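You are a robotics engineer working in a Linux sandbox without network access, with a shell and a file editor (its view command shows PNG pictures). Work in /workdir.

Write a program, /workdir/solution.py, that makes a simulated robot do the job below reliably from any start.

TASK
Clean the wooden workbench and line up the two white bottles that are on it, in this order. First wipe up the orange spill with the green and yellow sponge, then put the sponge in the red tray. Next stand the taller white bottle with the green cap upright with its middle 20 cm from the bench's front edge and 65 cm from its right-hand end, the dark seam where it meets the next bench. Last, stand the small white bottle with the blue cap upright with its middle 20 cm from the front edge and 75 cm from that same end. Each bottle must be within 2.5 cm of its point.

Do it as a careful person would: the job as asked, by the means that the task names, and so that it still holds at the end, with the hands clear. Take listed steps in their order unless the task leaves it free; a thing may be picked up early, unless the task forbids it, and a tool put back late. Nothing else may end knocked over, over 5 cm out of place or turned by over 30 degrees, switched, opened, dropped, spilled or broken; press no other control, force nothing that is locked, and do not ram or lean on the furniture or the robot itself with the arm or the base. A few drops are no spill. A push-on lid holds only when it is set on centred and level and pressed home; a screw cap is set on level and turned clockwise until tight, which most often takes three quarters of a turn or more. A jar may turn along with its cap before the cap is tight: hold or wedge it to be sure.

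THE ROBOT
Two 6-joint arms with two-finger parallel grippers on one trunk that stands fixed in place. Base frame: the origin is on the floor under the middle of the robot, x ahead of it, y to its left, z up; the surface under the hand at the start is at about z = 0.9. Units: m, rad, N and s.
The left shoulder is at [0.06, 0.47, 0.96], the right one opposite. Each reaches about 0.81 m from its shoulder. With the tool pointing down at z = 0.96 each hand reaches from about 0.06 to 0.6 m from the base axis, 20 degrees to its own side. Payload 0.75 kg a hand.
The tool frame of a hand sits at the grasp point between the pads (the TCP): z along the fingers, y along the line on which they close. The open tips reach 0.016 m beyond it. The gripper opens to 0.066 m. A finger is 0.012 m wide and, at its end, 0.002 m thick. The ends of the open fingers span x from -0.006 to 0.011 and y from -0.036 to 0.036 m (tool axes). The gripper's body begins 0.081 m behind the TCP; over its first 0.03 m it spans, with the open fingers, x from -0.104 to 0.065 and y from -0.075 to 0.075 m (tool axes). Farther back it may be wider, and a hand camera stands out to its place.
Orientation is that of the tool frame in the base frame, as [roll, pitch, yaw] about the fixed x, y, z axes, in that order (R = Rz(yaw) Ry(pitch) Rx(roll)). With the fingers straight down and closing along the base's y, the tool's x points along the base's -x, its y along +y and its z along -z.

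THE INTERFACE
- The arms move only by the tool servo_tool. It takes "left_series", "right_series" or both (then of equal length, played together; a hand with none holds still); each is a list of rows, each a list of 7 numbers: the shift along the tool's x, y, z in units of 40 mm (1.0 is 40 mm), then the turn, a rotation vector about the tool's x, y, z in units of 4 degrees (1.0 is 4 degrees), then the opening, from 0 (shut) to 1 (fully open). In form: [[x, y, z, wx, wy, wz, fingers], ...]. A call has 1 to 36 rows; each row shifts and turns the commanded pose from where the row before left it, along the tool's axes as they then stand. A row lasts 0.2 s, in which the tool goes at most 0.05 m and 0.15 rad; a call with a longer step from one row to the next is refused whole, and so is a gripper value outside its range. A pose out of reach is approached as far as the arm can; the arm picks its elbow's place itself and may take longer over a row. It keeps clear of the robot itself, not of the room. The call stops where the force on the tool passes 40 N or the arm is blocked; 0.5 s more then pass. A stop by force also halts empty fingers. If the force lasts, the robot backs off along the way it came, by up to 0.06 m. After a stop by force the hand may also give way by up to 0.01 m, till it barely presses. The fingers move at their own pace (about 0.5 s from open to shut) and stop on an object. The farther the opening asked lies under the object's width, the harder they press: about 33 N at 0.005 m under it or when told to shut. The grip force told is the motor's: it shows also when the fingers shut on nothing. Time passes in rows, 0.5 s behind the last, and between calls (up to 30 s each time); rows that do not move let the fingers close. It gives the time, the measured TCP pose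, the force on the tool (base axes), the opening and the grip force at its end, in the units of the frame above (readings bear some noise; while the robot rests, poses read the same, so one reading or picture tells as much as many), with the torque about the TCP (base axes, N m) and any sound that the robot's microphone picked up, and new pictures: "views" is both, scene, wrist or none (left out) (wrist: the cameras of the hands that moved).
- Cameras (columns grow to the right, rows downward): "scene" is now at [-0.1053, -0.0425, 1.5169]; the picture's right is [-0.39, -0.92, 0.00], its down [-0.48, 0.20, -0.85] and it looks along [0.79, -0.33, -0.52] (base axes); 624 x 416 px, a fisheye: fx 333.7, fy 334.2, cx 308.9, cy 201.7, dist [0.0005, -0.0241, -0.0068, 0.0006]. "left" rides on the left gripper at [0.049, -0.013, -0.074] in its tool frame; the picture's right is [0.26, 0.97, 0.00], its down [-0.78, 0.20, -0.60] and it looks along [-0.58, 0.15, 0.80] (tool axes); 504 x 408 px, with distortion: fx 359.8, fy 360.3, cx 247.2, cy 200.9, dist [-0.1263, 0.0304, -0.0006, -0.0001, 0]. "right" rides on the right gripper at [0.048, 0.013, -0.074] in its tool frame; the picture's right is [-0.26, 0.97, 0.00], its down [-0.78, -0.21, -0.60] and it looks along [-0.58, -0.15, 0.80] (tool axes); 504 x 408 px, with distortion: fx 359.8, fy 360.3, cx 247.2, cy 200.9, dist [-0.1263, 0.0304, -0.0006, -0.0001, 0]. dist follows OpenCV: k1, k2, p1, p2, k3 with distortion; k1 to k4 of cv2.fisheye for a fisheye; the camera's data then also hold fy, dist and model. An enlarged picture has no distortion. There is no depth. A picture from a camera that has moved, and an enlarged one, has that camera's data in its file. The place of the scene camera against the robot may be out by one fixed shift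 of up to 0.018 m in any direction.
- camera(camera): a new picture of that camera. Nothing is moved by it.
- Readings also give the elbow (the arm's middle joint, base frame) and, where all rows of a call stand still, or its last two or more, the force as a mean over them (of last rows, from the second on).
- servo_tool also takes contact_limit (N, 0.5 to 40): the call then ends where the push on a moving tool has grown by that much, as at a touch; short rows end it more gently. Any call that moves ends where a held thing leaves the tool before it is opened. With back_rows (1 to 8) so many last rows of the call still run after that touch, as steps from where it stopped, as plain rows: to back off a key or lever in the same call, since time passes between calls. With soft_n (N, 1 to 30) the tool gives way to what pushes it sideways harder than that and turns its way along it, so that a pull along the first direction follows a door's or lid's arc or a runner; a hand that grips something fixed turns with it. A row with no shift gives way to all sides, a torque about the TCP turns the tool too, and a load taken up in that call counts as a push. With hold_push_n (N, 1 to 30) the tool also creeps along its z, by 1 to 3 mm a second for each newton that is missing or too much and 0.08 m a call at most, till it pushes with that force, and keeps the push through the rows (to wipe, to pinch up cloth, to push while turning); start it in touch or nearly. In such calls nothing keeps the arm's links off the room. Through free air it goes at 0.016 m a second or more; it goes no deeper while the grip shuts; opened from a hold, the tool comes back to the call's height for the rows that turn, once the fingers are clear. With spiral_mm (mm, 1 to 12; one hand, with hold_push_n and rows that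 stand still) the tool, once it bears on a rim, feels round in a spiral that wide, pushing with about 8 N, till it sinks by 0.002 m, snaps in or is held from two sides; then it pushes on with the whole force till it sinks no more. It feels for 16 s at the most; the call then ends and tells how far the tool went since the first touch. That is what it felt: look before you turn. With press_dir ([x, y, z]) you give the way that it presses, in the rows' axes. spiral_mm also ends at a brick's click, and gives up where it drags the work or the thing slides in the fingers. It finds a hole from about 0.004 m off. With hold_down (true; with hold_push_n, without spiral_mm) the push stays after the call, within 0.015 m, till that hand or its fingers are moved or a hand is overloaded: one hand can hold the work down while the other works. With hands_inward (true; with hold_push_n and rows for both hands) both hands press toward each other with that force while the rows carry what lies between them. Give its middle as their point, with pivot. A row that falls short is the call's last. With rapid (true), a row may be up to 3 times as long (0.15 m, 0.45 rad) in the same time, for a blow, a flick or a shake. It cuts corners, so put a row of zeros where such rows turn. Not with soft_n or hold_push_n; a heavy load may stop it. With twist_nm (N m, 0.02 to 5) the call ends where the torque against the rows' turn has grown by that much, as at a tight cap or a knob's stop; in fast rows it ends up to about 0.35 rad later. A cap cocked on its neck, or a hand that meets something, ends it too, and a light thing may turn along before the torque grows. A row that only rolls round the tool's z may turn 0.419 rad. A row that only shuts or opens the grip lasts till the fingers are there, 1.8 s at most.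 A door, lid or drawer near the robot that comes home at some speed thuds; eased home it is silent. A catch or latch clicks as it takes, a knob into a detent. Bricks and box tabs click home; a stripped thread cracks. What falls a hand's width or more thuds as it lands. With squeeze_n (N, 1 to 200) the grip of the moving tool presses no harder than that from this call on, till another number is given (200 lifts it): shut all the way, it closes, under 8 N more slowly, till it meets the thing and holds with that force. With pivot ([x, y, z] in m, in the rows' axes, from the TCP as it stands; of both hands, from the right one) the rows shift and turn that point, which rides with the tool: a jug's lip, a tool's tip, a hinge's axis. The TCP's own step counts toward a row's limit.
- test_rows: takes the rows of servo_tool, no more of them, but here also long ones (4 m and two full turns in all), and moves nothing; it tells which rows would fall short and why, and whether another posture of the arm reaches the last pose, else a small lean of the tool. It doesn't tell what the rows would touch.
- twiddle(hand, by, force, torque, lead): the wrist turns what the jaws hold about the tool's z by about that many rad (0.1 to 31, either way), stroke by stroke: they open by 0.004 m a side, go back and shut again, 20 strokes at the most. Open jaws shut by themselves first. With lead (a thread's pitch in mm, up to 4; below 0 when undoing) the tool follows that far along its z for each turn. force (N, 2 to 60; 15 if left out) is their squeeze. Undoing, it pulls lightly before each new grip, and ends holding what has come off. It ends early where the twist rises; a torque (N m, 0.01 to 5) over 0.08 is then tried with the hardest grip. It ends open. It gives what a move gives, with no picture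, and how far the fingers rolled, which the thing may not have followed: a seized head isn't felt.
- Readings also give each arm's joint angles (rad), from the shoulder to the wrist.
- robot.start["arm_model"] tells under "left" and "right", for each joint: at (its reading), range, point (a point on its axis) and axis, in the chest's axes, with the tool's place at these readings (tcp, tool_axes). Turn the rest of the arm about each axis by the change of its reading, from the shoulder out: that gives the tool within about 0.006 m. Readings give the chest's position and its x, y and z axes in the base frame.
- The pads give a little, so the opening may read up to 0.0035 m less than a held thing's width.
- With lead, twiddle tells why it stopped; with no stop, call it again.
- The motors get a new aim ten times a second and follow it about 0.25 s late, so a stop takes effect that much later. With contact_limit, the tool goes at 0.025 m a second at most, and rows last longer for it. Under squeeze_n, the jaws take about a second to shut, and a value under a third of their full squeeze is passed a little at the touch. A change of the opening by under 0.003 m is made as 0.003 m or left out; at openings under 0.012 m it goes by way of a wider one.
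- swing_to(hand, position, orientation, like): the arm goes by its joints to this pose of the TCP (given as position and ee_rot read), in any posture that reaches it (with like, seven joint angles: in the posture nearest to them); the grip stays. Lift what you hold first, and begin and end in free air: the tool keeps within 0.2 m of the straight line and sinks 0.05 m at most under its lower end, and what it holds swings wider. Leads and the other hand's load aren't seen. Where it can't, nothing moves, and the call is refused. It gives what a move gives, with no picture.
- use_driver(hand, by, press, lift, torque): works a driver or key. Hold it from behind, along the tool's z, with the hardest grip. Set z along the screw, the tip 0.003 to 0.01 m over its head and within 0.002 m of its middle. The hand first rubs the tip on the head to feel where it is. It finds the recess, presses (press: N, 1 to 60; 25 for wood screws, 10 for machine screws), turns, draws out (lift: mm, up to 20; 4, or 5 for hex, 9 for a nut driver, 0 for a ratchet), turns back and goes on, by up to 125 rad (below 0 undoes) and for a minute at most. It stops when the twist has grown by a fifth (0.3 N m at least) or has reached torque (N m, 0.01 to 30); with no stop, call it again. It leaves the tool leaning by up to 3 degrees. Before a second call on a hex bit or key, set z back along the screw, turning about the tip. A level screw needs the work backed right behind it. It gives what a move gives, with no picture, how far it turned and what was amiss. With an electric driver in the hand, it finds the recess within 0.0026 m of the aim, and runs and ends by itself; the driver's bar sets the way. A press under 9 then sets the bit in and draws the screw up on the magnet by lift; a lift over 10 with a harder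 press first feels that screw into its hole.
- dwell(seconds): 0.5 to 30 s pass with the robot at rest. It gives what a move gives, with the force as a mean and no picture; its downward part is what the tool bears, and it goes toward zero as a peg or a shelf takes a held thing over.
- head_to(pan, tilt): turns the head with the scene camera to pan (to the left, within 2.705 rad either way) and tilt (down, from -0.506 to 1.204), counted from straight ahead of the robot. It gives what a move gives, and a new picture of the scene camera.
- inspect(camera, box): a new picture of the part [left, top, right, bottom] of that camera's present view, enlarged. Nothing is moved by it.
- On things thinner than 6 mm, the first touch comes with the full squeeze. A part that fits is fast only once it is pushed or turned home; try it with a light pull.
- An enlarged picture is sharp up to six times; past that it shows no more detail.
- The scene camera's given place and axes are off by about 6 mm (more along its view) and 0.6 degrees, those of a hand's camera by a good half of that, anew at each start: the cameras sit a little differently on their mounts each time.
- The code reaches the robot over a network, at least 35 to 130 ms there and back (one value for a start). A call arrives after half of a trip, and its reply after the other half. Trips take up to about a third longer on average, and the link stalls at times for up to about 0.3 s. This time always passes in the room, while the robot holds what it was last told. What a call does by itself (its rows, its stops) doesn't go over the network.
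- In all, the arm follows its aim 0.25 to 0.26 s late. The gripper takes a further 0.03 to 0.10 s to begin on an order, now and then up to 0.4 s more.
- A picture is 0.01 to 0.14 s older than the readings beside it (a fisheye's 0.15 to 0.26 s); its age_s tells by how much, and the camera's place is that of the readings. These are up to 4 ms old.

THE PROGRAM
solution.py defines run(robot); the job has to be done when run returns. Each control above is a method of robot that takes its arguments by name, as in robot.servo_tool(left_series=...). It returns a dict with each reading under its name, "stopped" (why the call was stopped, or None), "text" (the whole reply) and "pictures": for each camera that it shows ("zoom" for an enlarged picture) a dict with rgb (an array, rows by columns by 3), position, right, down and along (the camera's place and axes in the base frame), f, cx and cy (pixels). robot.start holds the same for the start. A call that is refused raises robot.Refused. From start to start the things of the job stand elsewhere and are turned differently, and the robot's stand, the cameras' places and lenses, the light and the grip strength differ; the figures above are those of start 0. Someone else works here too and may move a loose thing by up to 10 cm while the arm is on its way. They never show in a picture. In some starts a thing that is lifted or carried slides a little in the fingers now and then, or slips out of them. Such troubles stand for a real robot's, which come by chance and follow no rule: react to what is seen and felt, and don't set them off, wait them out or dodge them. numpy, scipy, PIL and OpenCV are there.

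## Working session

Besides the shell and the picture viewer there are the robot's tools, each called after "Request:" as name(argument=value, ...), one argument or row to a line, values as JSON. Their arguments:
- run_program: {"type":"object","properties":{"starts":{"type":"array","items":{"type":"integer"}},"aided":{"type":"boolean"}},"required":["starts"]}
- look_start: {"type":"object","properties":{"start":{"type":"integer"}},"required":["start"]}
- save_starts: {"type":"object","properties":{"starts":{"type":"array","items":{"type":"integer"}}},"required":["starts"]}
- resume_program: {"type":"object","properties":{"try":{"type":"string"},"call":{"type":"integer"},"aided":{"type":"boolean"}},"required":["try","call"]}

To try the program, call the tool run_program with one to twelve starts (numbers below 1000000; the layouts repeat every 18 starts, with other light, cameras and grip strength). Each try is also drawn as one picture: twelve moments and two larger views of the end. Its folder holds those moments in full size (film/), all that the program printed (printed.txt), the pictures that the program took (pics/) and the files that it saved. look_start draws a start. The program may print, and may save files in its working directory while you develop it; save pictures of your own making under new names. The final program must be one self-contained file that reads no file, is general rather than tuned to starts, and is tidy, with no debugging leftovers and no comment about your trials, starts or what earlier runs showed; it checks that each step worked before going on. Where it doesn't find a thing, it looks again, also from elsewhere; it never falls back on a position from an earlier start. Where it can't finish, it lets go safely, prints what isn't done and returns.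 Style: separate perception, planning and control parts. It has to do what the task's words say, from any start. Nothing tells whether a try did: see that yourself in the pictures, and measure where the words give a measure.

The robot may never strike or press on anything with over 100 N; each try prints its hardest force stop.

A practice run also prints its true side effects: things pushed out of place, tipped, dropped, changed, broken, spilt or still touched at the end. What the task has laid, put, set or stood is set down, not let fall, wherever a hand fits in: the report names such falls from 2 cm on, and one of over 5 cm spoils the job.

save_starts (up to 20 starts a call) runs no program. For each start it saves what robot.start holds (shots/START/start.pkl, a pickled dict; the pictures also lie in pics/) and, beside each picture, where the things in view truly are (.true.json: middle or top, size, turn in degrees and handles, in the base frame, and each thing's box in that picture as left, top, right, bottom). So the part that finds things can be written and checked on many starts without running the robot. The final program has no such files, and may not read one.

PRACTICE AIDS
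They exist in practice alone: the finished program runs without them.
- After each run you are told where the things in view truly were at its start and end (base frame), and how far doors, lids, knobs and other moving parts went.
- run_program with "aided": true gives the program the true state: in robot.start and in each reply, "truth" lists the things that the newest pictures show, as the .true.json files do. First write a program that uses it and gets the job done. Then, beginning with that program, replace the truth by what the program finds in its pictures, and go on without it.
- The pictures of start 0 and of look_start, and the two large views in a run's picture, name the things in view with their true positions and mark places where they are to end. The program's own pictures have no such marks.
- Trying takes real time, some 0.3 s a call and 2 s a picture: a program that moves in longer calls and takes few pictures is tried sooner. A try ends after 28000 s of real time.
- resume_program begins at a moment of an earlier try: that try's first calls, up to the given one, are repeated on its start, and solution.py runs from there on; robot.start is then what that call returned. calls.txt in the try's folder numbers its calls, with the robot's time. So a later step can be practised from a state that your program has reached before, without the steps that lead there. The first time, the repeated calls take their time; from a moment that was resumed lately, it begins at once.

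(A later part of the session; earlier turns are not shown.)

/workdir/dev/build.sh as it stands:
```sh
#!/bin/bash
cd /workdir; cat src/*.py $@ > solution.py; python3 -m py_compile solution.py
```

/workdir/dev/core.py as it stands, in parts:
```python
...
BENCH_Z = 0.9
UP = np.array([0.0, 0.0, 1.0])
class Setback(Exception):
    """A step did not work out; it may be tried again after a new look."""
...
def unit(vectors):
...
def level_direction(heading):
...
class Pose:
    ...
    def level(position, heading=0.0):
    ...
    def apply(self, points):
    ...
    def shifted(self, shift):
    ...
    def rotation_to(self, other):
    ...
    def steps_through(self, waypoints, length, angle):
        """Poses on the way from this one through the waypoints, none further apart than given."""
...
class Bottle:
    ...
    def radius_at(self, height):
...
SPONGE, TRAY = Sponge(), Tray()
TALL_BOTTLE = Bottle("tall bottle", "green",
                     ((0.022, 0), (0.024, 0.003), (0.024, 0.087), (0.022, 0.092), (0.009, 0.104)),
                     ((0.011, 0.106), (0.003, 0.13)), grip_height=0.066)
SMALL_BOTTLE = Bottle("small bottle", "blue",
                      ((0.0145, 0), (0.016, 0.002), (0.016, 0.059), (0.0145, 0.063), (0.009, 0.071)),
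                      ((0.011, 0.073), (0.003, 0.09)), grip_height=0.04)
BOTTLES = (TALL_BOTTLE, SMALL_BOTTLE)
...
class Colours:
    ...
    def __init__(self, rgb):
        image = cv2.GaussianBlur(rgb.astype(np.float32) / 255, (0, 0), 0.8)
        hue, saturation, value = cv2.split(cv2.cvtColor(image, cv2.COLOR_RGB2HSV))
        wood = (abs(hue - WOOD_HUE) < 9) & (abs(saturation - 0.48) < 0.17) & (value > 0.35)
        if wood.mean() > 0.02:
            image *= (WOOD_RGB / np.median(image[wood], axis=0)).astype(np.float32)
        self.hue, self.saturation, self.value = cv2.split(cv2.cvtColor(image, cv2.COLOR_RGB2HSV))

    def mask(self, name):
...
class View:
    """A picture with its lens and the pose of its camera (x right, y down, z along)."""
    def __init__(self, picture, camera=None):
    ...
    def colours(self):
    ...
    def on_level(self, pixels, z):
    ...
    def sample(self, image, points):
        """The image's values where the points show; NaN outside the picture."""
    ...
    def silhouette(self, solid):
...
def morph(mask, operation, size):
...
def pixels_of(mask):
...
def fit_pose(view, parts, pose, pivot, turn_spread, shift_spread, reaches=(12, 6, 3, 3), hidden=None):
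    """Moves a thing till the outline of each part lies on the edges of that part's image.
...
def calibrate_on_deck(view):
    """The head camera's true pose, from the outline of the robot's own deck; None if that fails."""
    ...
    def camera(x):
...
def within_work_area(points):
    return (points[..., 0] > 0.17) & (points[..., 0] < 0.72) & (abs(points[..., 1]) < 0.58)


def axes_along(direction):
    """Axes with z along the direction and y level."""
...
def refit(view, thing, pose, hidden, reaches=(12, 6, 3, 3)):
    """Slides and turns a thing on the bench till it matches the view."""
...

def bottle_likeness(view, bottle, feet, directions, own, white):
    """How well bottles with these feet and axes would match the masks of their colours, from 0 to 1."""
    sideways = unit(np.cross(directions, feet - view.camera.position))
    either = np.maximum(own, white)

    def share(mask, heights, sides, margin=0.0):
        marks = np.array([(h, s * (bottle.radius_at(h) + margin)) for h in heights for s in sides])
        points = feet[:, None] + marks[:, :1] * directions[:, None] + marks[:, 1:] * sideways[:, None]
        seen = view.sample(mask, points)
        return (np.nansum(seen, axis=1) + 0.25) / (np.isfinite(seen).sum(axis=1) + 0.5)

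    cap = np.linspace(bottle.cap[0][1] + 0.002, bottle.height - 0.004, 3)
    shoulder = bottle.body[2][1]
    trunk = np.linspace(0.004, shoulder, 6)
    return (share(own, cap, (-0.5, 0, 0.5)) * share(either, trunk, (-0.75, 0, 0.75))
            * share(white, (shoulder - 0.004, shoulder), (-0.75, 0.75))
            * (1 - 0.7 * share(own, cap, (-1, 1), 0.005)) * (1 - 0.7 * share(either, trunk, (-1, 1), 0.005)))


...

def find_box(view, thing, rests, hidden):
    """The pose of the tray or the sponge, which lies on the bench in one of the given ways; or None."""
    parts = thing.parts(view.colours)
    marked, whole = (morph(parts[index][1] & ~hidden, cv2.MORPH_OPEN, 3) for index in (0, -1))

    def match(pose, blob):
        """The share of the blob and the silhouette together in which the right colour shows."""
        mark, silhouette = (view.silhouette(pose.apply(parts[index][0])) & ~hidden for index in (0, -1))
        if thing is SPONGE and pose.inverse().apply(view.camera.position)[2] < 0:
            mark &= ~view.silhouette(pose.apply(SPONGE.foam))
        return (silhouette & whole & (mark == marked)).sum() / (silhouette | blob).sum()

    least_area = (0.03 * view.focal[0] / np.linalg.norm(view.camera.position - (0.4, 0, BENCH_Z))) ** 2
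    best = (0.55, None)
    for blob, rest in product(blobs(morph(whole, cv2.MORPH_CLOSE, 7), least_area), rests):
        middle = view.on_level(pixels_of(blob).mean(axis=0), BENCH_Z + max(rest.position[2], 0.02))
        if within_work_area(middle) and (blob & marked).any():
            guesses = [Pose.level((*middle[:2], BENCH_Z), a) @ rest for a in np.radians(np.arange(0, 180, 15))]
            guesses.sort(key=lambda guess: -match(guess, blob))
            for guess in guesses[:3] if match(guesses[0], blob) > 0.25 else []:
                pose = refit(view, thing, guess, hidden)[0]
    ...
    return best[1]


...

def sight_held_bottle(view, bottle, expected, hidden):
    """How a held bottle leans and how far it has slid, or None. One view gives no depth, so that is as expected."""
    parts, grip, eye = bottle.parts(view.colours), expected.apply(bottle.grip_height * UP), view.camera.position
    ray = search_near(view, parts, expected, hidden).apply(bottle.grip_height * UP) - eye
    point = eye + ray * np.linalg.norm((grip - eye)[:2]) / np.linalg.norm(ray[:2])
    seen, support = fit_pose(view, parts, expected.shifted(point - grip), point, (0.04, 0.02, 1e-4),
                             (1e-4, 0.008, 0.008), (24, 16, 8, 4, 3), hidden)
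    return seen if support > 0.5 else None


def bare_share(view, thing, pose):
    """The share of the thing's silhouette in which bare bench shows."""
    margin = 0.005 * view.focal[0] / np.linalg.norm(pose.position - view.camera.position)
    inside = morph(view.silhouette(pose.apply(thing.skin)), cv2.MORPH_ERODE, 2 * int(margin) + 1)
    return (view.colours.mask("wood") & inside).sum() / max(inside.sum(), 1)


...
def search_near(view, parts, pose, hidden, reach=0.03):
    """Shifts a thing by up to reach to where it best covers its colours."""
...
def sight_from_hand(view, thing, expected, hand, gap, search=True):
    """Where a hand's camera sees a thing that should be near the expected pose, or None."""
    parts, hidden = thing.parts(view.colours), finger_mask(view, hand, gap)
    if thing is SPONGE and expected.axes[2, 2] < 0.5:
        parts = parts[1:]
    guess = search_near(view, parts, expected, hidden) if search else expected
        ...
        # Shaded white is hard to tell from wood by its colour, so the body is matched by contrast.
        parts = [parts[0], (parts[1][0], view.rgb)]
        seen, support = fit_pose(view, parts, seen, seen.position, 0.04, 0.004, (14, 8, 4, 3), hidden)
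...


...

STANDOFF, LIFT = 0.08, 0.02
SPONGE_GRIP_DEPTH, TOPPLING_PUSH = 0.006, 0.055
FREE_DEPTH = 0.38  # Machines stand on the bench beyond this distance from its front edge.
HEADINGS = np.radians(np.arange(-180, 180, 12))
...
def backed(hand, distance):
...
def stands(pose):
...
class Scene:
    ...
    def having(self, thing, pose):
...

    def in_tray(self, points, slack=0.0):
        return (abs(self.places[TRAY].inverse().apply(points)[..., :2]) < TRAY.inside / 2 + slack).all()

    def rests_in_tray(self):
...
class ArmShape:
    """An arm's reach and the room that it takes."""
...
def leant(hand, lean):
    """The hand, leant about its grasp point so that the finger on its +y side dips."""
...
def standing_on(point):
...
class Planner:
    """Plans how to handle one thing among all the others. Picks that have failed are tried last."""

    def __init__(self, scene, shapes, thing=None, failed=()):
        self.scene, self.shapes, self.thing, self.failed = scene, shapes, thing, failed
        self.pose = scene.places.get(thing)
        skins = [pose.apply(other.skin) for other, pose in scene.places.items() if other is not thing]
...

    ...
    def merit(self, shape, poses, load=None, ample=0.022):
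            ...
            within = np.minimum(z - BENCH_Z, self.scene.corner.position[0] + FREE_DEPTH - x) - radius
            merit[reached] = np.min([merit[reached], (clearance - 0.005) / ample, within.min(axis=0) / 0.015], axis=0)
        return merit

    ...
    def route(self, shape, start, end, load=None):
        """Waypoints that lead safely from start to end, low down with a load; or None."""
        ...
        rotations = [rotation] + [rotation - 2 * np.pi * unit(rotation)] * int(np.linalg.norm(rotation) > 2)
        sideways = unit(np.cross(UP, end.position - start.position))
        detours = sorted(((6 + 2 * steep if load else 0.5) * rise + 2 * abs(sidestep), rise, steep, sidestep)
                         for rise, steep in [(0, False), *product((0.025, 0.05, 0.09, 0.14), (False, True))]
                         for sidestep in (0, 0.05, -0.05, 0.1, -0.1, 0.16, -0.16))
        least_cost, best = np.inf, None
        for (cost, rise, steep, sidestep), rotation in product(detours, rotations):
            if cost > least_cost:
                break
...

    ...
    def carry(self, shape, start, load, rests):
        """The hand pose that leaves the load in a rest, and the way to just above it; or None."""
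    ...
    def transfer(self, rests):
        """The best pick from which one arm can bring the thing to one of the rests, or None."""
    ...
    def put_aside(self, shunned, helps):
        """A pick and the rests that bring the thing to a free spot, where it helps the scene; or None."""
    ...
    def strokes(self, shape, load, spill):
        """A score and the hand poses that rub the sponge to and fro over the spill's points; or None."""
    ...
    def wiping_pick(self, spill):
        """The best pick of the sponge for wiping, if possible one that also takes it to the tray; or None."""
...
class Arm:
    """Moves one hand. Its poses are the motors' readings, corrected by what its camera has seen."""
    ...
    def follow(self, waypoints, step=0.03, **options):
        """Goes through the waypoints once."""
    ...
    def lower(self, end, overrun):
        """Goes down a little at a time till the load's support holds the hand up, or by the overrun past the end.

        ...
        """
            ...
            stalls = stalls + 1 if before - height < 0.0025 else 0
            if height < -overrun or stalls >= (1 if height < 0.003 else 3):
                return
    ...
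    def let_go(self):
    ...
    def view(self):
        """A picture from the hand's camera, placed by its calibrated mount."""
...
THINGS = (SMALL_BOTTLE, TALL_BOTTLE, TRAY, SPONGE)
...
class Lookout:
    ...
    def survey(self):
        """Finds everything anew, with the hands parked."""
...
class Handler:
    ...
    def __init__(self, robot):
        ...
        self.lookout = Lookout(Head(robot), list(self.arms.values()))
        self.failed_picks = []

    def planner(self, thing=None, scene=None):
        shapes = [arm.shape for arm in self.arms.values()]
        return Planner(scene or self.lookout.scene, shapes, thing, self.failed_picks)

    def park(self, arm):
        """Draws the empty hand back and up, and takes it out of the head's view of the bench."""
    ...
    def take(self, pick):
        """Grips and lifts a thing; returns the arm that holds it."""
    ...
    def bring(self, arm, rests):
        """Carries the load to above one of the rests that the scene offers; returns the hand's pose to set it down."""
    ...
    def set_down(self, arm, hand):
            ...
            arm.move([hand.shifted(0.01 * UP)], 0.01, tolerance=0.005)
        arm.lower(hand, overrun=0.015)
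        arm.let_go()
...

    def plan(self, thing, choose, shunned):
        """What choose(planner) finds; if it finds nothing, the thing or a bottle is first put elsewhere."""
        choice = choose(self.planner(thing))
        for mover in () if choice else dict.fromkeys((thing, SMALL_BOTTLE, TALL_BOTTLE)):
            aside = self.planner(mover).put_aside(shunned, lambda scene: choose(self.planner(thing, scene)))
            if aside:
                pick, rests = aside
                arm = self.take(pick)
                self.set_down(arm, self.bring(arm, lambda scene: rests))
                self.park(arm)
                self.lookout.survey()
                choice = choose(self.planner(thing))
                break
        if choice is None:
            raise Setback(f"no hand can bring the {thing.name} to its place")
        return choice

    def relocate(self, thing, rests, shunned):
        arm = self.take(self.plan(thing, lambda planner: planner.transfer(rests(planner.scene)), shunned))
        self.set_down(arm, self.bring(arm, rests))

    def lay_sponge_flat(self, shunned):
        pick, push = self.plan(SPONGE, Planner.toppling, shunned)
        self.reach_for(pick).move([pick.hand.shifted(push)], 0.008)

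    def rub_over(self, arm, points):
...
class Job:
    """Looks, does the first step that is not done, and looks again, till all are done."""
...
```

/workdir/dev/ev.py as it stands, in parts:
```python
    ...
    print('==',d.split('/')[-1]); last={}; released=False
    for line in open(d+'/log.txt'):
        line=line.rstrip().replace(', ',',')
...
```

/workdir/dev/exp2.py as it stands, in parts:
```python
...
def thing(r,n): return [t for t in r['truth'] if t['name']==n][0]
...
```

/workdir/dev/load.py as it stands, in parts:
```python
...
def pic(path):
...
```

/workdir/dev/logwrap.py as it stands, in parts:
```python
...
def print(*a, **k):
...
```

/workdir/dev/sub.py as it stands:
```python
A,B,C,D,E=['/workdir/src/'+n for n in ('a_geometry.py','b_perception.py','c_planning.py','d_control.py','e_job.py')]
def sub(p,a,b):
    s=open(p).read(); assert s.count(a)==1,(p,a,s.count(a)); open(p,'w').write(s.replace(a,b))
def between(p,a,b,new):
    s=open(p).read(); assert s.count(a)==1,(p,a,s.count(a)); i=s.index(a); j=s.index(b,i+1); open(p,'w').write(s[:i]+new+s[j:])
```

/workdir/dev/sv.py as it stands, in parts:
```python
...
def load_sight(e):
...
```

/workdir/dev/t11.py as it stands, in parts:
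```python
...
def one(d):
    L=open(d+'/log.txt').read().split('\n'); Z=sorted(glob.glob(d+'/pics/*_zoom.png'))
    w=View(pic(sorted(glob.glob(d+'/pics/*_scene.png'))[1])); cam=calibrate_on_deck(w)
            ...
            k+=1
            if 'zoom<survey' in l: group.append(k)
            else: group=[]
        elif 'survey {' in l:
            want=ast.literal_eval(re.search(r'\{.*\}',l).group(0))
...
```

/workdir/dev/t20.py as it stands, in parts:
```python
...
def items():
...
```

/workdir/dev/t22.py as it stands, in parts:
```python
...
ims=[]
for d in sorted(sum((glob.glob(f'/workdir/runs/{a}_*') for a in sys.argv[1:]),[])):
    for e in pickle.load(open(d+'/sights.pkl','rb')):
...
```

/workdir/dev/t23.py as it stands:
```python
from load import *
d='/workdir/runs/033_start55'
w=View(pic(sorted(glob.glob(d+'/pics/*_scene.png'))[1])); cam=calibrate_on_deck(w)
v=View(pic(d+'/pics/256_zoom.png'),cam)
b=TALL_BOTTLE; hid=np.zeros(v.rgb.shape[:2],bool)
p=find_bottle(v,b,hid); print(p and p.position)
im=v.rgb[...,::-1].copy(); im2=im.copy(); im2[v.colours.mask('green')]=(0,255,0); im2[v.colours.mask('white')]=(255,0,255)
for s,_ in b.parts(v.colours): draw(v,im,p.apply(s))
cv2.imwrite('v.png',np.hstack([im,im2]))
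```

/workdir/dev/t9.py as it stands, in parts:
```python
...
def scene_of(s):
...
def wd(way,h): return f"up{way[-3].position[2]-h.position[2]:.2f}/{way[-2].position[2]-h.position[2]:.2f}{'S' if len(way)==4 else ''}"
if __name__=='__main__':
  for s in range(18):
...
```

View /workdir/dev/v.png

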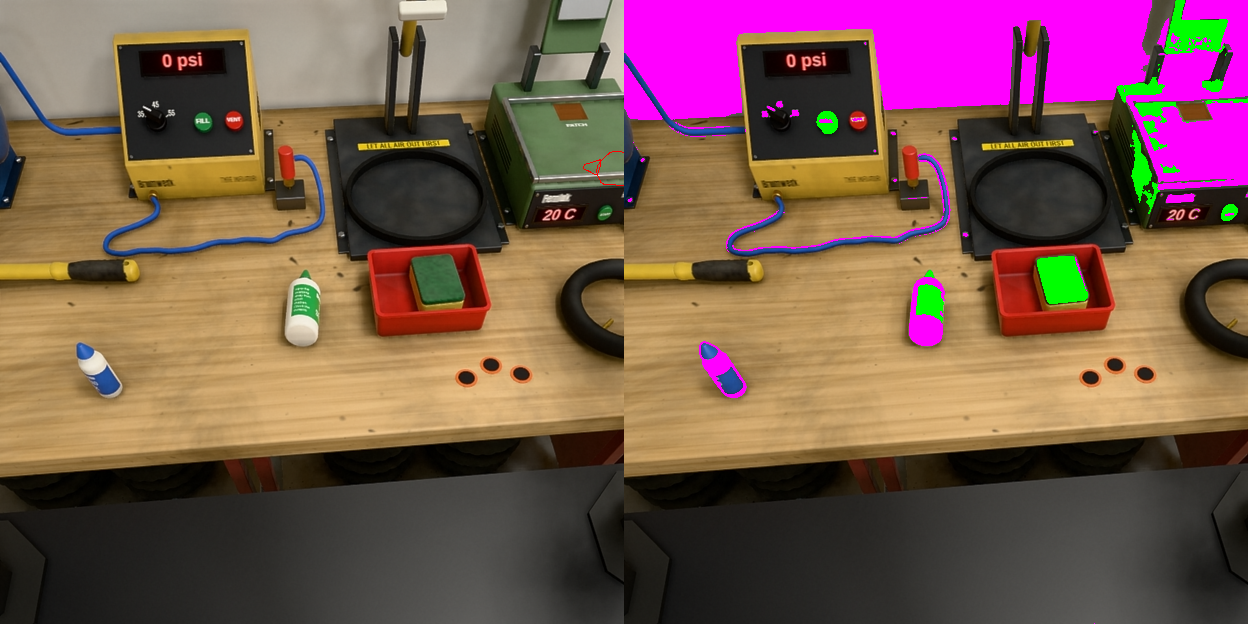

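```bash
cd /workdir/dev; cat >> t23.py <<'EOF'
import inspect
src=inspect.getsource(bottle_likeness).split('    return (share(own')[0]+'''    return np.array([share(own, cap, (-0.5, 0, 0.5)), share(either, trunk, (-0.75, 0, 0.75)), share(white, (shoulder - 0.004, shoulder), (-0.75, 0.75)), (1 - 0.7 * share(own, cap, (-1, 1), 0.005)), (1 - 0.7 * share(either, trunk, (-1, 1), 0.005))])
'''
exec(src.replace('def bottle_likeness','def fac'))
own,white=(v.colours.mask(n).astype(float) for n in ('green','white'))
print(fac(v,b,p.position[None],p.axes[:,2][None],own,white).T)
pix=pixels_of(own>0); pix=pix[(abs(pix-(305,275))<25).all(1)]
for a in range(-30,31,10):
    dr=level_direction(np.radians(a)); feet=v.on_level(pix,0.924)-0.118*dr
    f=fac(v,b,feet,np.tile(dr,(len(feet),1)),own,white); i=f.prod(0).argmax(); print(a,feet[i],f[:,i],f[:,i].prod(), v.sample(white,feet[i:i+1]+0.087*dr))
EOF
python3 t23.py
```

```text
[ 0.7013 -0.6354  0.924 ]
[[0.9737 0.9615 0.9289 0.65   0.8056]]
-30 [0.3446 0.0493 0.924 ] [0.9737 0.5522 0.8646 0.4752 0.8499] 0.18775003897705772 [0.]
-20 [0.3481 0.0285 0.924 ] [0.9678 0.7084 0.4158 0.65   0.8988] 0.1665499711552454 [0.]
-10 [0.3898 0.0152 0.924 ] [0.4905 0.9852 0.8507 0.9731 0.9296] 0.3718863307520073 [0.]
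0 [ 0.3884 -0.0007  0.924 ] [0.5468 0.8156 0.9001 0.9731 0.7896] 0.30841805548694423 [0.]
10 [ 0.3323 -0.0109  0.924 ] [0.9737 0.5541 0.7449 0.6226 0.874 ] 0.21869692768603702 [0.0343]
20 [ 0.3402 -0.0249  0.924 ] [0.8643 0.5519 0.5    0.65   0.8162] 0.12653187688175252 [0.]
30 [ 0.3609 -0.047   0.924 ] [0.9737 0.3661 0.7912 0.5832 0.762 ] 0.12531541028528434 [0.]
```

```bash
cd /workdir/dev; cat > /tmp/ed.py <<'EOF'
import sys; sys.path.insert(0,'/workdir/dev')
from sub import *
sub(B,"(points[..., 0] < 0.72) & (abs","(points[..., 0] < 0.65) & (abs")
between(B,'def bottle_likeness','def find_box','''def bottle_likeness(view, bottle, feet, direction, own, white):
    """How well bottles with these feet and this axis would match the masks of their colours, from 0 to 1."""
    rays = unit(feet - view.camera.position)
    sideways, either = unit(np.cross(direction, rays)), np.maximum(own, white)

    def share(mask, heights, sides, margin=0.0):
        marks = np.array([(h, s * (bottle.radius_at(h) + margin)) for h in heights for s in sides])
        seen = view.sample(mask, feet[:, None] + marks[:, :1] * direction + marks[:, 1:] * sideways[:, None])
        return (np.nansum(seen, axis=1) + 0.25) / (np.isfinite(seen).sum(axis=1) + 0.5)

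    shoulder, tip = bottle.body[2][1], bottle.height - 0.004
    # The shoulder hides the lower part of a cap that points away from the camera.
    hidden_to = shoulder + 0.008 + bottle.radius / np.tan(np.arccos(np.mean(rays @ direction)))
    cap = np.linspace(np.clip(hidden_to, bottle.cap[0][1] + 0.002, tip - 0.003), tip, 3)
    trunk = np.linspace(0.004, shoulder, 6)
    return (share(own, cap, (-0.5, 0, 0.5)) * share(either, trunk, (-0.75, 0, 0.75))
            * share(white, (shoulder - 0.004, shoulder), (-0.75, 0.75))
            * (1 - 0.7 * share(own, cap, (-1, 1), 0.005)) * (1 - 0.7 * share(either, trunk, (-1, 1), 0.005)))


def find_bottle(view, bottle, hidden):
    """The pose of a standing or lying bottle, or None."""
    own, white = (np.where(hidden, np.nan, view.colours.mask(name)) for name in (bottle.colour, "white"))
    pixels = pixels_of(own > 0)
    pixels = pixels[::len(pixels) // 3000 + 1]
    best = (0.0, None)
    for direction in [UP] + [level_direction(a) for a in np.radians(np.arange(0, 360, 10))]:
        standing = direction is UP
        mark = bottle.height - (0.01 if standing else 0.006)
        feet = view.on_level(pixels, BENCH_Z + (mark if standing else bottle.radius)) - mark * direction
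        feet = feet[within_work_area(feet)]
        feet = feet if standing else feet[view.sample(white, feet + 0.002 * direction) > 0.5]
        if len(feet):
            likeness = bottle_likeness(view, bottle, feet, direction, own, white)
            score = likeness.max() * (1.0 if standing else 0.85)
            if score > best[0]:
                best = (score, Pose(feet[likeness.argmax()], axes_along(direction)))
    score, pose = best
    return refit(view, bottle, pose, hidden, (5, 3, 3))[0] if score > 0.3 else None


''')
sub(B,"feet[view.sample(white, feet + 0.002 * direction) > 0.5]","feet[view.sample(np.maximum(own, white), feet + 0.01 * direction) > 0.5]")
sub(B,'''    if thing is SPONGE and expected.axes[2, 2] < 0.5:
        parts = parts[1:]''','''    if expected.lean > 1:
        parts = parts[1:]  # The coloured part may be out of sight where it is not on top.''')
sub(B,"parts = [parts[0], (parts[1][0], view.rgb)]","parts = [*parts[:-1], (parts[-1][0], view.rgb)]")
between(B,'def sight_held_bottle','def bare_share','''def sight_held_bottle(view, bottle, expected, hidden):
    """The pose of a held bottle that may lean or have slid down, or None.

    One view gives no depth: a bottle that shows low is taken to have slid, one that shows high to be further off.
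    """
    parts, grip, eye = bottle.parts(view.colours), expected.apply(bottle.grip_height * UP), view.camera.position
    ray = search_near(view, parts, expected, hidden).apply(bottle.grip_height * UP) - eye
    point = eye + ray * max(np.linalg.norm((grip - eye)[:2]) / np.linalg.norm(ray[:2]), (grip - eye)[2] / ray[2])
    seen, support = fit_pose(view, parts, expected.shifted(point - grip), point, (0.04, 0.02, 1e-4),
                             (1e-4, 0.008, 0.008), (24, 16, 8, 4, 3), hidden)
    return seen if support > 0.5 else None


''')
sub(D,"stalls >= (1 if height < 0.003 else 3)","stalls >= (2 if height < 0.003 else 3)")
sub(E,"arm.lower(hand, overrun=0.015)","arm.lower(hand, overrun=0.025)")
EOF
python3 /tmp/ed.py; python3 t23.py 2>&1 | head -1; time python3 t11.py 033 032 031 | cut -c1-200; python3 - <<'EOF'
from sv import *
for s in (55,56,57,58,60):
    for e in pickle.load(open(f'/workdir/runs/033_start{s}/sights.pkl','rb')):
        if e['thing'].startswith('held') or e['thing']=='sponge': continue
        v,th,ex,hand,gap,search=load_sight(e)
        if stands(ex): continue
        seen=sight_from_hand(v,th,ex,hand,gap,search)
        print(s,e['n'],th.name,seen and (np.round((seen.position-ex.position)@hand.axes*1000,1),np.round(np.degrees(ex.rotation_to(seen))@hand.axes,1)))
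EOF
```

```text
[0.3778 0.0101 0.924 ]
031_start17 4 3.8 []
031_start39 5 4.3 []
031_start42 4 3.7 []
031_start43 5 3.4 []
031_start44 4 3.4 []
031_start45 4 4.0 []
032_start46 4 3.8 []
032_start47 4 3.4 []
032_start48 4 3.1 []
032_start49 4 3.4 []
032_start50 4 3.9 []
032_start51 4 2.9 []
032_start52 4 3.7 []
032_start54 4 3.7 []
033_start55 18 4.5 ['tall bottle [0.3556 0.0056 0.9   ] 0 vs ([0.71, -0.638], 89)', 'tall bottle [0.3779 0.0101 0.924 ] 90 vs ([0.71, -0.638], 89)', 'tall bottle [0.3779 0.0101 0.924 ] 90 vs ([0.71, -
033_start56 12 5.1 []
033_start57 7 3.8 []
033_start58 12 5.4 []
033_start59 18 4.0 []
033_start60 10 3.5 []
55 127 tall bottle (array([ 7.3, -2.7, 23.2]), array([-0.6,  7.7, -1.3]))
55 129 tall bottle (array([-3.3,  2.4,  1.5]), array([-0.9,  1.1,  0.4]))
56 99 tall bottle (array([ 8.1, -4.7,  9. ]), array([-0.8,  2.9, -2. ]))
56 113 tall bottle (array([ 8.4, -4.9,  9. ]), array([-0.6,  2.9, -2. ]))
56 127 tall bottle (array([ 8.4, -4.5,  9.6]), array([-0.7,  2.9, -2. ]))
56 141 tall bottle (array([-9.7,  5.2,  7.3]), array([ 1.5, -2.9, -1.8]))
56 144 tall bottle (array([-1.4,  0.8,  3.9]), array([-0.4, -2.9,  1.3]))
56 242 small bottle None
56 256 small bottle (array([-2.2, -5.5, -8.2]), array([ 0.1, -5.1, -1. ]))
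56 258 small bottle (array([ 2.9, -0.8, -6.1]), array([ 1.2, -1.5,  0.2]))
57 102 tall bottle (array([-20.6,  -0.4, -10. ]), array([-0.3, -2.9, -1.1]))
57 105 tall bottle (array([-2.1,  3.8, -3.1]), array([-1.4,  1.5, -0.2]))
57 166 small bottle (array([-3.9, -4.7,  6.7]), array([-0.1, -1.4, -0. ]))
57 170 small bottle (array([ 2.9,  0.2, -6.1]), array([-0.1,  2.7,  0.6]))
58 103 tall bottle (array([2.7, 2.1, 6. ]), array([ 1.2, -2.3,  0.9]))
58 107 tall bottle (array([-1.7, -1.5, -0.4]), array([1.9, 1.9, 1.1]))
58 125 tall bottle (array([0.8, 3.5, 1.2]), array([2.7, 2.3, 2.6]))
58 143 tall bottle (array([0.6, 4.1, 1.5]), array([2.9, 2.3, 2.2]))
58 147 tall bottle (array([-1.7, -0.4, -4.4]), array([3.2, 5.2, 4.2]))
58 174 tall bottle (array([ 3.3, -2.3,  6.2]), array([-0.4,  2.3, -0.9]))
58 188 tall bottle (array([-3.6, -1.3, 16. ]), array([-1.5,  5.9, -0.9]))
58 193 tall bottle (array([-12.7,   5.1,  12.7]), array([-1.4,  4.2, -1.9]))
58 252 small bottle (array([ 7.7, -2.3, -1.3]), array([ 0.8,  2.3, -0. ]))
58 254 small bottle (array([ 2.6,  1.2, -0.7]), array([ 0.5, -1.5,  0.2]))
58 269 small bottle (array([ 8.2, -2.1, -1.4]), array([0.4, 1.8, 0.2]))
58 271 small bottle (array([ 2.6,  1.5, -0.5]), array([ 0.4, -1.9,  0.3]))
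58 302 small bottle (array([-0.2, 10.8,  4.1]), array([-0.7, -0.4, -1.3]))
58 305 small bottle (array([ 1.7, -1.3, -5.1]), array([ 1. , -2.1, -0.4]))
60 108 tall bottle (array([ 1.1, -0.3,  3.7]), array([ 0.6,  1.9, -1.2]))
60 124 tall bottle (array([ 1.2, -0.3,  3.7]), array([ 0.6,  1.8, -1.1]))
60 140 tall bottle (array([ 1.3, -0.3,  3.8]), array([ 0.6,  1.7, -1.2]))
60 159 tall bottle (array([-3.6, -1.2,  7.9]), array([ 0. , -2.4, -1.4]))
60 161 tall bottle (array([ 0.4, -1.6,  2.5]), array([-0.2, -3.2, -1.4]))
60 190 tall bottle (array([ 0.4, -4.3,  8.2]), array([0.1, 3.6, 0.7]))
60 192 tall bottle (array([-0.6,  0.6,  0.7]), array([-0.6,  1.5,  1. ]))
60 250 small bottle (array([11.2, -6.4, -2.8]), array([-1.3,  3.4, -1.9]))
60 252 small bottle (array([ 4. ,  3.5, -3.7]), array([-0. , -1.2, -0.4]))
real	1m56.148s
user	3m37.149s
sys	0m1.317s
```

```bash
cd /workdir/dev; cat > t24.py <<'EOF'
from load import *
import re,ast
from multiprocessing import Pool
def cands(view,bottle,hidden):
    own, white = (np.where(hidden, np.nan, view.colours.mask(name)) for name in (bottle.colour, "white"))
    pixels = pixels_of(own > 0); pixels = pixels[::len(pixels) // 3000 + 1]
    best={True:(0,None),False:(0,None)}
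    for direction in [UP] + [level_direction(a) for a in np.radians(np.arange(0, 360, 10))]:
        standing = direction is UP
        mark = bottle.height - (0.01 if standing else 0.006)
        feet = view.on_level(pixels, BENCH_Z + (mark if standing else bottle.radius)) - mark * direction
        feet = feet[within_work_area(feet)]
        feet = feet if standing else feet[view.sample(np.maximum(own, white), feet + 0.01 * direction) > 0.5]
        if len(feet):
            l = bottle_likeness(view, bottle, feet, direction, own, white)
            if l.max() > best[standing][0]: best[standing] = (l.max(), Pose(feet[l.argmax()], axes_along(direction)))
    out=[]
    for k in (True,False):
        sc,p=best[k]
        if p is None: out.append((0,0,0)); continue
        p,sup=refit(view,bottle,p,hidden,(5,3,3))
        cap,body=(view.silhouette(p.apply(s)) for s,_ in bottle.parts(view.colours))
        sil=(cap|body)&~hidden; ring=morph(sil,cv2.MORPH_DILATE,9)&~hidden
        either=(own>0)|(white>0)
        iou=(sil&either).sum()/((sil|either)&ring).sum()
        out.append((round(sc,2),round(sup,2),round(iou,2)))
    return out
def one(d):
    L=open(d+'/log.txt').read().split('\n'); Z=sorted(glob.glob(d+'/pics/*_zoom.png'))
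    w=View(pic(sorted(glob.glob(d+'/pics/*_scene.png'))[1])); cam=calibrate_on_deck(w)
    k=-1; group=[]; out=[]; first=True; last={}
    for l in L:
        if ' ins ' in l:
            k+=1
            if 'zoom<survey' in l: group.append(k)
            else: group=[]
        elif 'survey {' in l:
            want=ast.literal_eval(re.search(r'\{.*\}',l).group(0))
            v=View(pic(Z[group[1 if first else 0]]),cam); first=False; group=[]
            for th in BOTTLES:
                w_=want[th.name[:5]]; key=(th.name,round(w_[0][0],2),round(w_[0][1],2)); last[key]=last.get(key,0)+1
                if last[key]>(3 if w_[1]>45 and d.endswith('55') else 1): continue
                a,b=cands(v,th,np.zeros(v.rgb.shape[:2],bool))
                if min(a[0],b[0])>0.3 or max(a[0],b[0])<0.5: out.append(f"{d[-2:]} {th.name[:5]} {'LYING' if w_[1]>45 else 'stand'} {a} {b}".replace('np.float64','').replace('np.float32',''))
    return out
if __name__=='__main__':
    D=sorted(sum((glob.glob(f'/workdir/runs/{a}_*') for a in sys.argv[1:]),[]))
    with Pool(2) as p:
        for r in p.imap(one,D): 
            for x in r: print(x)
EOF
python3 t24.py 033 032 | sed 's/[()]//g'
```

```text
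46 tall  stand 0.87, 0.91, 0.91 0.73, 0.72, 0.84
46 small stand 0.85, 0.87, 0.94 0.87, 0.79, 0.9
46 tall  stand 0.87, 0.93, 0.91 0.82, 0.73, 0.85
46 small stand 0.85, 0.9, 0.91 0.84, 0.77, 0.84
47 tall  stand 0.87, 0.9, 0.9 0.77, 0.73, 0.84
47 small stand 0.87, 0.88, 0.89 0.8, 0.87, 0.88
47 small stand 0.87, 0.87, 0.89 0.84, 0.88, 0.88
47 tall  stand 0.87, 0.93, 0.91 0.85, 0.76, 0.85
47 small stand 0.87, 0.91, 0.92 0.87, 0.78, 0.84
48 tall  stand 0.87, 0.9, 0.91 0.83, 0.71, 0.84
48 small stand 0.87, 0.88, 0.94 0.78, 0.82, 0.92
48 tall  stand 0.87, 0.94, 0.9 0.86, 0.77, 0.84
48 small stand 0.87, 0.87, 0.92 0.87, 0.78, 0.84
49 tall  stand 0.87, 0.93, 0.94 0.87, 0.61, 0.85
49 small stand 0.87, 0.91, 0.95 0.87, 0.9, 0.92
49 tall  stand 0.87, 0.92, 0.93 0.66, 0.72, 0.85
49 small stand 0.85, 0.92, 0.94 0.81, 0.81, 0.86
50 tall  stand 0.87, 0.94, 0.93 0.63, 0.71, 0.85
50 small stand 0.85, 0.83, 0.91 0.81, 0.77, 0.88
50 tall  stand 0.87, 0.92, 0.91 0.81, 0.74, 0.86
50 small stand 0.87, 0.89, 0.9 0.85, 0.77, 0.84
51 tall  stand 0.87, 0.91, 0.92 0.87, 0.73, 0.85
51 small stand 0.85, 0.91, 0.92 0.83, 0.81, 0.87
51 tall  stand 0.87, 0.9, 0.91 0.86, 0.77, 0.86
51 small stand 0.87, 0.87, 0.92 0.78, 0.79, 0.85
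52 tall  stand 0.87, 0.92, 0.91 0.63, 0.72, 0.84
52 small stand 0.87, 0.89, 0.91 0.85, 0.88, 0.89
52 tall  stand 0.87, 0.93, 0.91 0.81, 0.71, 0.85
52 small stand 0.84, 0.86, 0.88 0.87, 0.8, 0.84
54 tall  stand 0.87, 0.94, 0.92 0.58, 0.7, 0.84
54 small stand 0.83, 0.86, 0.91 0.78, 0.85, 0.87
54 tall  stand 0.87, 0.94, 0.92 0.81, 0.7, 0.84
54 small stand 0.87, 0.9, 0.91 0.86, 0.78, 0.82
55 tall  stand 0.87, 0.91, 0.92 0.57, 0.61, 0.84
55 small stand 0.87, 0.91, 0.96 0.87, 0.79, 0.85
55 tall  LYING 0.35, 0.37, 0.56 0.38, 0.83, 0.95
55 tall  LYING 0.25, 0.35, 0.48 0.41, 0.83, 0.95
55 tall  LYING 0.33, 0.36, 0.56 0.48, 0.83, 0.95
56 tall  stand 0.87, 0.92, 0.92 0.61, 0.69, 0.83
56 small stand 0.87, 0.89, 0.92 0.87, 0.88, 0.88
56 tall  stand 0.87, 0.92, 0.93 0.67, 0.72, 0.86
56 tall  stand 0.87, 0.92, 0.93 0.84, 0.74, 0.86
56 small LYING 0.29, 0.33, 0.49 0.43, 0.72, 0.95
56 small stand 0.87, 0.92, 0.94 0.87, 0.8, 0.86
56 small stand 0.87, 0.92, 0.94 0.87, 0.79, 0.86
57 tall  stand 0.73, 0.75, 0.83 0.85, 0.66, 0.83
57 small stand 0.8, 0.82, 0.83 0.76, 0.72, 0.79
57 tall  stand 0.87, 0.92, 0.92 0.87, 0.72, 0.85
57 small stand 0.81, 0.88, 0.9 0.85, 0.76, 0.83
57 small stand 0.86, 0.9, 0.92 0.87, 0.79, 0.84
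58 tall  stand 0.8, 0.83, 0.82 0.53, 0.73, 0.76
58 small stand 0.8, 0.91, 0.88 0.74, 0.89, 0.88
58 tall  LYING 0.12, 0.07, 0.49 0.47, 0.85, 0.93
58 tall  stand 0.87, 0.91, 0.92 0.86, 0.74, 0.86
58 small stand 0.86, 0.88, 0.94 0.86, 0.8, 0.86
59 tall  stand 0.87, 0.92, 0.92 0.61, 0.6, 0.86
59 small stand 0.87, 0.89, 0.95 0.83, 0.85, 0.93
60 tall  stand 0.87, 0.94, 0.92 0.84, 0.69, 0.83
60 small stand 0.87, 0.9, 0.94 0.8, 0.83, 0.92
60 tall  stand 0.87, 0.92, 0.91 0.61, 0.7, 0.85
60 small stand 0.87, 0.89, 0.93 0.86, 0.81, 0.85
```

```bash
cd /workdir/dev; cat > /tmp/ed.py <<'EOF'
import sys; sys.path.insert(0,'/workdir/dev')
from sub import *
between(B,'def find_bottle','def find_box','''def match_bottle(view, bottle, directions, hidden):
    """The best pose of a bottle on the bench whose axis has one of the directions, and its outline's support."""
    own, white = (np.where(hidden, np.nan, view.colours.mask(name)) for name in (bottle.colour, "white"))
    pixels, either = pixels_of(own > 0), np.maximum(own, white)
    pixels, mark = pixels[::len(pixels) // 3000 + 1], bottle.height - 0.007
    best_likeness, best = 0.25, None
    for direction in directions:
        feet = view.on_level(pixels, BENCH_Z + (mark if direction[2] else bottle.radius)) - mark * direction
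        feet = feet[within_work_area(feet)]
        feet = feet if direction[2] else feet[view.sample(either, feet + 0.01 * direction) > 0.5]
        likeness = bottle_likeness(view, bottle, feet, direction, own, white) if len(feet) else np.zeros(1)
        if likeness.max() > best_likeness:
            best_likeness, best = likeness.max(), Pose(feet[likeness.argmax()], axes_along(direction))
    return refit(view, bottle, best, hidden, (5, 3, 3)) if best else (None, 0.0)


def find_bottle(view, bottle, hidden):
    """The pose of a bottle, or None. One that stands also looks much like one that lies, but not the other way round."""
    standing, support = match_bottle(view, bottle, [UP], hidden)
    if support < 0.7:
        directions = [level_direction(heading) for heading in np.radians(np.arange(0, 360, 10))]
        lying, lying_support = match_bottle(view, bottle, directions, hidden)
        if lying_support > max(support + 0.2, 0.55):
            return lying
    return standing if support > 0.5 else None


''')
# tipping loads go high first; tight planning as the last resort
sub(C,'''        sideways = unit(np.cross(UP, end.position - start.position))
        detours = sorted(((6 + 2 * steep if load else 0.5) * rise + 2 * abs(sidestep), rise, steep, sidestep)
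                         for rise, steep in [(0, False), *product((0.025, 0.05, 0.09, 0.14), (False, True))]
                         for sidestep in (0, 0.05, -0.05, 0.1, -0.1, 0.16, -0.16))
''','''        sideways = unit(np.cross(UP, end.position - start.position))
        climbs = [(0, False), *product((0.025, 0.05, 0.09, 0.14), (False, True))]
        if load and np.linalg.norm(rotation[:2]) > 0.5 and load.thing in BOTTLES:
            climbs = [(0.065, True), (0.1, True), (0.14, True)]  # A bottle that is righted swings its foot down.
        detours = sorted(((6 + 2 * steep if load else 0.5) * rise + 2 * abs(sidestep), rise, steep, sidestep)
                         for rise, steep in climbs for sidestep in (0, 0.05, -0.05, 0.1, -0.1, 0.16, -0.16))
''')
EOF
python3 /tmp/ed.py; time python3 t11.py 033 032 031 030 | cut -c1-200 | grep -v '\[\]$'
```

```text
033_start55 18 3.9 ['tall bottle [0.3778 0.0101 0.924 ] 90 vs ([0.71, -0.638], 89)', 'tall bottle [0.3779 0.0101 0.924 ] 90 vs ([0.71, -0.638], 89)', 'tall bottle [0.3779 0.0101 0.924 ] 90 vs ([0.71, 
real	2m6.071s
user	3m53.982s
sys	0m1.684s
```

```bash
cd /workdir/dev; cat > /tmp/ed.py <<'EOF'
import sys; sys.path.insert(0,'/workdir/dev')
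from sub import *
sub(C,'''    def __init__(self, scene, shapes, thing=None, failed=()):
        self.scene, self.shapes, self.thing, self.failed = scene, shapes, thing, failed
''','''    def __init__(self, scene, shapes, thing=None, failed=(), margin=MARGIN):
        self.scene, self.shapes, self.thing, self.failed, self.margin = scene, shapes, thing, failed, margin
''')
sub(C,"(clearance - 0.005) / ample","(clearance - self.margin) / ample")
sub(C,'''STANDOFF, LIFT = 0.08, 0.02
''','''STANDOFF, LIFT = 0.08, 0.02
MARGIN, TIGHT_MARGIN = 0.005, -0.006  # The balls that stand for a hand are a little larger than it is.
''')
EOF
python3 /tmp/ed.py; cat > t25.py <<'EOF'
from t9 import *
from multiprocessing import Pool
def clutter_of(corner):
    # mallet, hose and tube, roughly, relative to the bench's corner
    P=[corner.apply((0.325,y,0.03)) for y in np.arange(0.9,1.2,0.005)]+[corner.apply((0.18+0.1*np.cos(a),0.15+0.1*np.sin(a),0.03)) for a in np.arange(0,6.3,0.05)]
    return np.array(P)
def solve(scene,shapes,thing,choose,shunned,log):
    for margin in (MARGIN,TIGHT_MARGIN):
        pl=lambda t,s: Planner(s,shapes,t,(),margin)
        k=choose(pl(thing,scene))
        if k:
            if margin<0: log.append('tight')
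            return scene,k
        for mover in dict.fromkeys((thing,SMALL_BOTTLE,TALL_BOTTLE)):
            a=pl(mover,scene).put_aside(shunned,lambda s: choose(pl(thing,s)))
            if a:
                log.append(f"aside {mover.name[:5]}{' tight' if margin<0 else ''}"); scene=scene.having(mover,a[1][0]); return scene,choose(pl(thing,scene))
    log.append('FAIL '+thing.name); return scene,None
def one(seed):
    rng=np.random.default_rng(seed); s=seed%18
    os.chdir('/workdir'); st,scene,spill=scene_of(s); shapes=[ArmShape(st,side) for side in ('left','right')]
    cl=clutter_of(scene.corner); scene=replace(scene,clutter=cl,litter=cl)
    goals={b:scene.corner.apply((0.2,dy,0)) for b,dy in zip(BOTTLES,(0.65,0.75))}; shunned=np.vstack([spill,*goals.values()])
    th=THINGS[rng.integers(4)]
    while True:
        d=rng.uniform(0.05,0.1)*level_direction(rng.uniform(0,6.3)); p=scene.places[th].shifted(d); pts=p.apply(th.skin)
        others=np.vstack([q.apply(o.skin) for o,q in scene.places.items() if o is not th]+[cl])
        flat=lambda a:a[:,:2]
        if cKDTree(flat(others)).query(flat(pts))[0].min()<0.01: continue
        if pts[:,0].min()<scene.corner.position[0]+0.005 or pts[:,0].max()>scene.corner.position[0]+0.37: continue
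        if th is TRAY and cKDTree(flat(pts)).query(flat(np.array(list(goals.values()))))[0].min()<0.034: continue
        if th is TRAY and scene.having(th,p).in_tray(goals[TALL_BOTTLE]): continue
        break
    scene=scene.having(th,p); log=[]; t=time.time()
    scene,k=solve(scene,shapes,SPONGE,lambda P:P.wiping_pick(spill),shunned,log)
    if k:
        P=Planner(scene,shapes,SPONGE); sx=P.strokes(k.shape,k.load,spill) or Planner(scene,shapes,SPONGE,(),TIGHT_MARGIN).strokes(k.shape,k.load,spill)
        if not Planner(scene,shapes).route(k.shape,k.shape.park,backed(k.hand,STANDOFF)): log.append('NOROUTE sponge')
        if not P.route(k.shape,k.hand.shifted(LIFT*UP),sx[1][0].shifted(LIFT*UP),k.load): log.append('NOROUTE spill')
        if sx[0]<0: log.append(f'strokes {sx[0]:.1f}')
        if not P.carry(k.shape,sx[1][-1].shifted(LIFT*UP),k.load,scene.rests_in_tray()):
            log.append('no direct stow')
            scene,k=solve(scene,shapes,SPONGE,lambda P:P.transfer(P.scene.rests_in_tray()),shunned,log)
    scene=scene.having(SPONGE,scene.places[TRAY].shifted(0.019*UP))
    for b in BOTTLES:
        scene,k=solve(scene,shapes,b,lambda P:P.transfer(standing_on(goals[b])),shunned,log)
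        if k and not Planner(scene,shapes).route(k.shape,k.shape.park,backed(k.hand,STANDOFF)): log.append('NOROUTE '+b.name)
        scene=scene.having(b,Pose.level(goals[b]))
    return seed,s,th.name,np.round(p.position[:2],2).tolist(),log,round(time.time()-t)
import os
if __name__=='__main__':
    seeds=range(int(sys.argv[1]),int(sys.argv[2])) if sys.argv[1].isdigit() else map(int,sys.argv[2:])
    with Pool(2) as p:
        for r in p.imap(one,seeds):
            if r[4]: print(*r,flush=True)
EOF
OMP_NUM_THREADS=1 timeout 570 python3 t25.py 0 108
```

```text
61 7 tall bottle [0.38, 0.02] ['aside tall '] 357
```

```bash
cd /workdir/dev; cat > /tmp/ed.py <<'EOF'
import sys; sys.path.insert(0,'/workdir/dev')
from sub import *
sub(C,'''    def in_tray(self, points, slack=0.0):''','''    def without(self, thing):
        return replace(self, places={other: pose for other, pose in self.places.items() if other is not thing})

    def in_tray(self, points, slack=0.0):''')
between(E,'    def plan(self, thing, choose, shunned):','    def relocate','''    def plan(self, thing, choose, shunned):
        """What choose(planner) finds, if need be after making room, or else with less room than is liked."""
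        for self.margin in (MARGIN, TIGHT_MARGIN):
            choice = choose(self.planner(thing))
            if not choice and self.make_room(thing, lambda scene: choose(self.planner(thing, scene)), shunned):
                choice = choose(self.planner(thing))
            if choice:
                return choice
        raise Setback(f"no hand can bring the {thing.name} to its place")

    def make_room(self, thing, helps, shunned):
        """Puts a bottle that is in the way, or the thing itself, where that helps; returns whether it did."""
        in_the_way = [bottle for bottle in BOTTLES if bottle is not thing and helps(self.lookout.scene.without(bottle))]
        for mover in in_the_way + [thing]:
            aside = self.planner(mover).put_aside(shunned, helps)
            if aside:
                pick, rests = aside
                arm = self.take(pick)
                self.set_down(arm, self.bring(arm, lambda scene: rests))
                self.park(arm)
                self.lookout.survey()
                return True
        return False

''')
sub(E,"shapes, thing, self.failed_picks)","shapes, thing, self.failed_picks, self.margin)")
sub(E,'''        self.failed_picks = []
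''','''        self.failed_picks = []
        self.margin = MARGIN
''')
sub(E,'''        for self.margin in (MARGIN, TIGHT_MARGIN):
''','''        for margin in (MARGIN, TIGHT_MARGIN):
            self.margin = margin
''')
EOF
python3 /tmp/ed.py; sed -i 's/for mover in dict.fromkeys((thing,SMALL_BOTTLE,TALL_BOTTLE)):/for mover in [b for b in BOTTLES if b is not thing and choose(pl(thing,scene.without(b)))]+[thing]:/; s/            if r\[4\]: print(\*r,flush=True)/            print(*r,flush=True)/' t25.py
(OMP_NUM_THREADS=1 nohup python3 t25.py 61 260 > /tmp/t25.out 2>&1 &) ; cd /workdir
cat > dev/trouble2.py <<'EOF'

# ---- injected trouble: the sponge is dropped once on its way, and the job ends once it is stowed ----
MOST_ROUNDS = 12
Job.is_stood = lambda self, bottle: True
_move = Arm.move
_state = dict(done=False, which=None, count=0)
def _move_trouble(self, waypoints, step=0.03, tolerance=0.008):
    import sys
    caller = sys._getframe(1).f_code.co_name
    if self.load and self.load.thing is SPONGE and not _state['done'] and caller in ('bring', 'rub_over'):
        rng = np.random.default_rng(int(abs(self.pose.position).sum() * 1e4))
        if caller == 'bring':
            _state['done'] = True
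            poses = self.pose.steps_through(waypoints, 0.01, 0.1)
            back = rng.integers(2, 16)
            poses = poses[:max(len(poses) - back, 3)]
            _move(self, poses[2::3] + poses[-1:], 0.03)
            print('TROUBLE sponge dropped at', np.round(self.pose.position, 3), back)
            self.let_go()
            self.follow([leant(self.pose, 0.3), leant(self.pose, -0.3), self.pose], 0.03)
            raise Setback('injected')
    return _move(self, waypoints, step, tolerance)
Arm.move = _move_trouble
EOF
dev/build.sh dev/logwrap.py dev/trouble2.py; python3 -c "import solution"; rm -f log.txt
```

```text
(no output)
```

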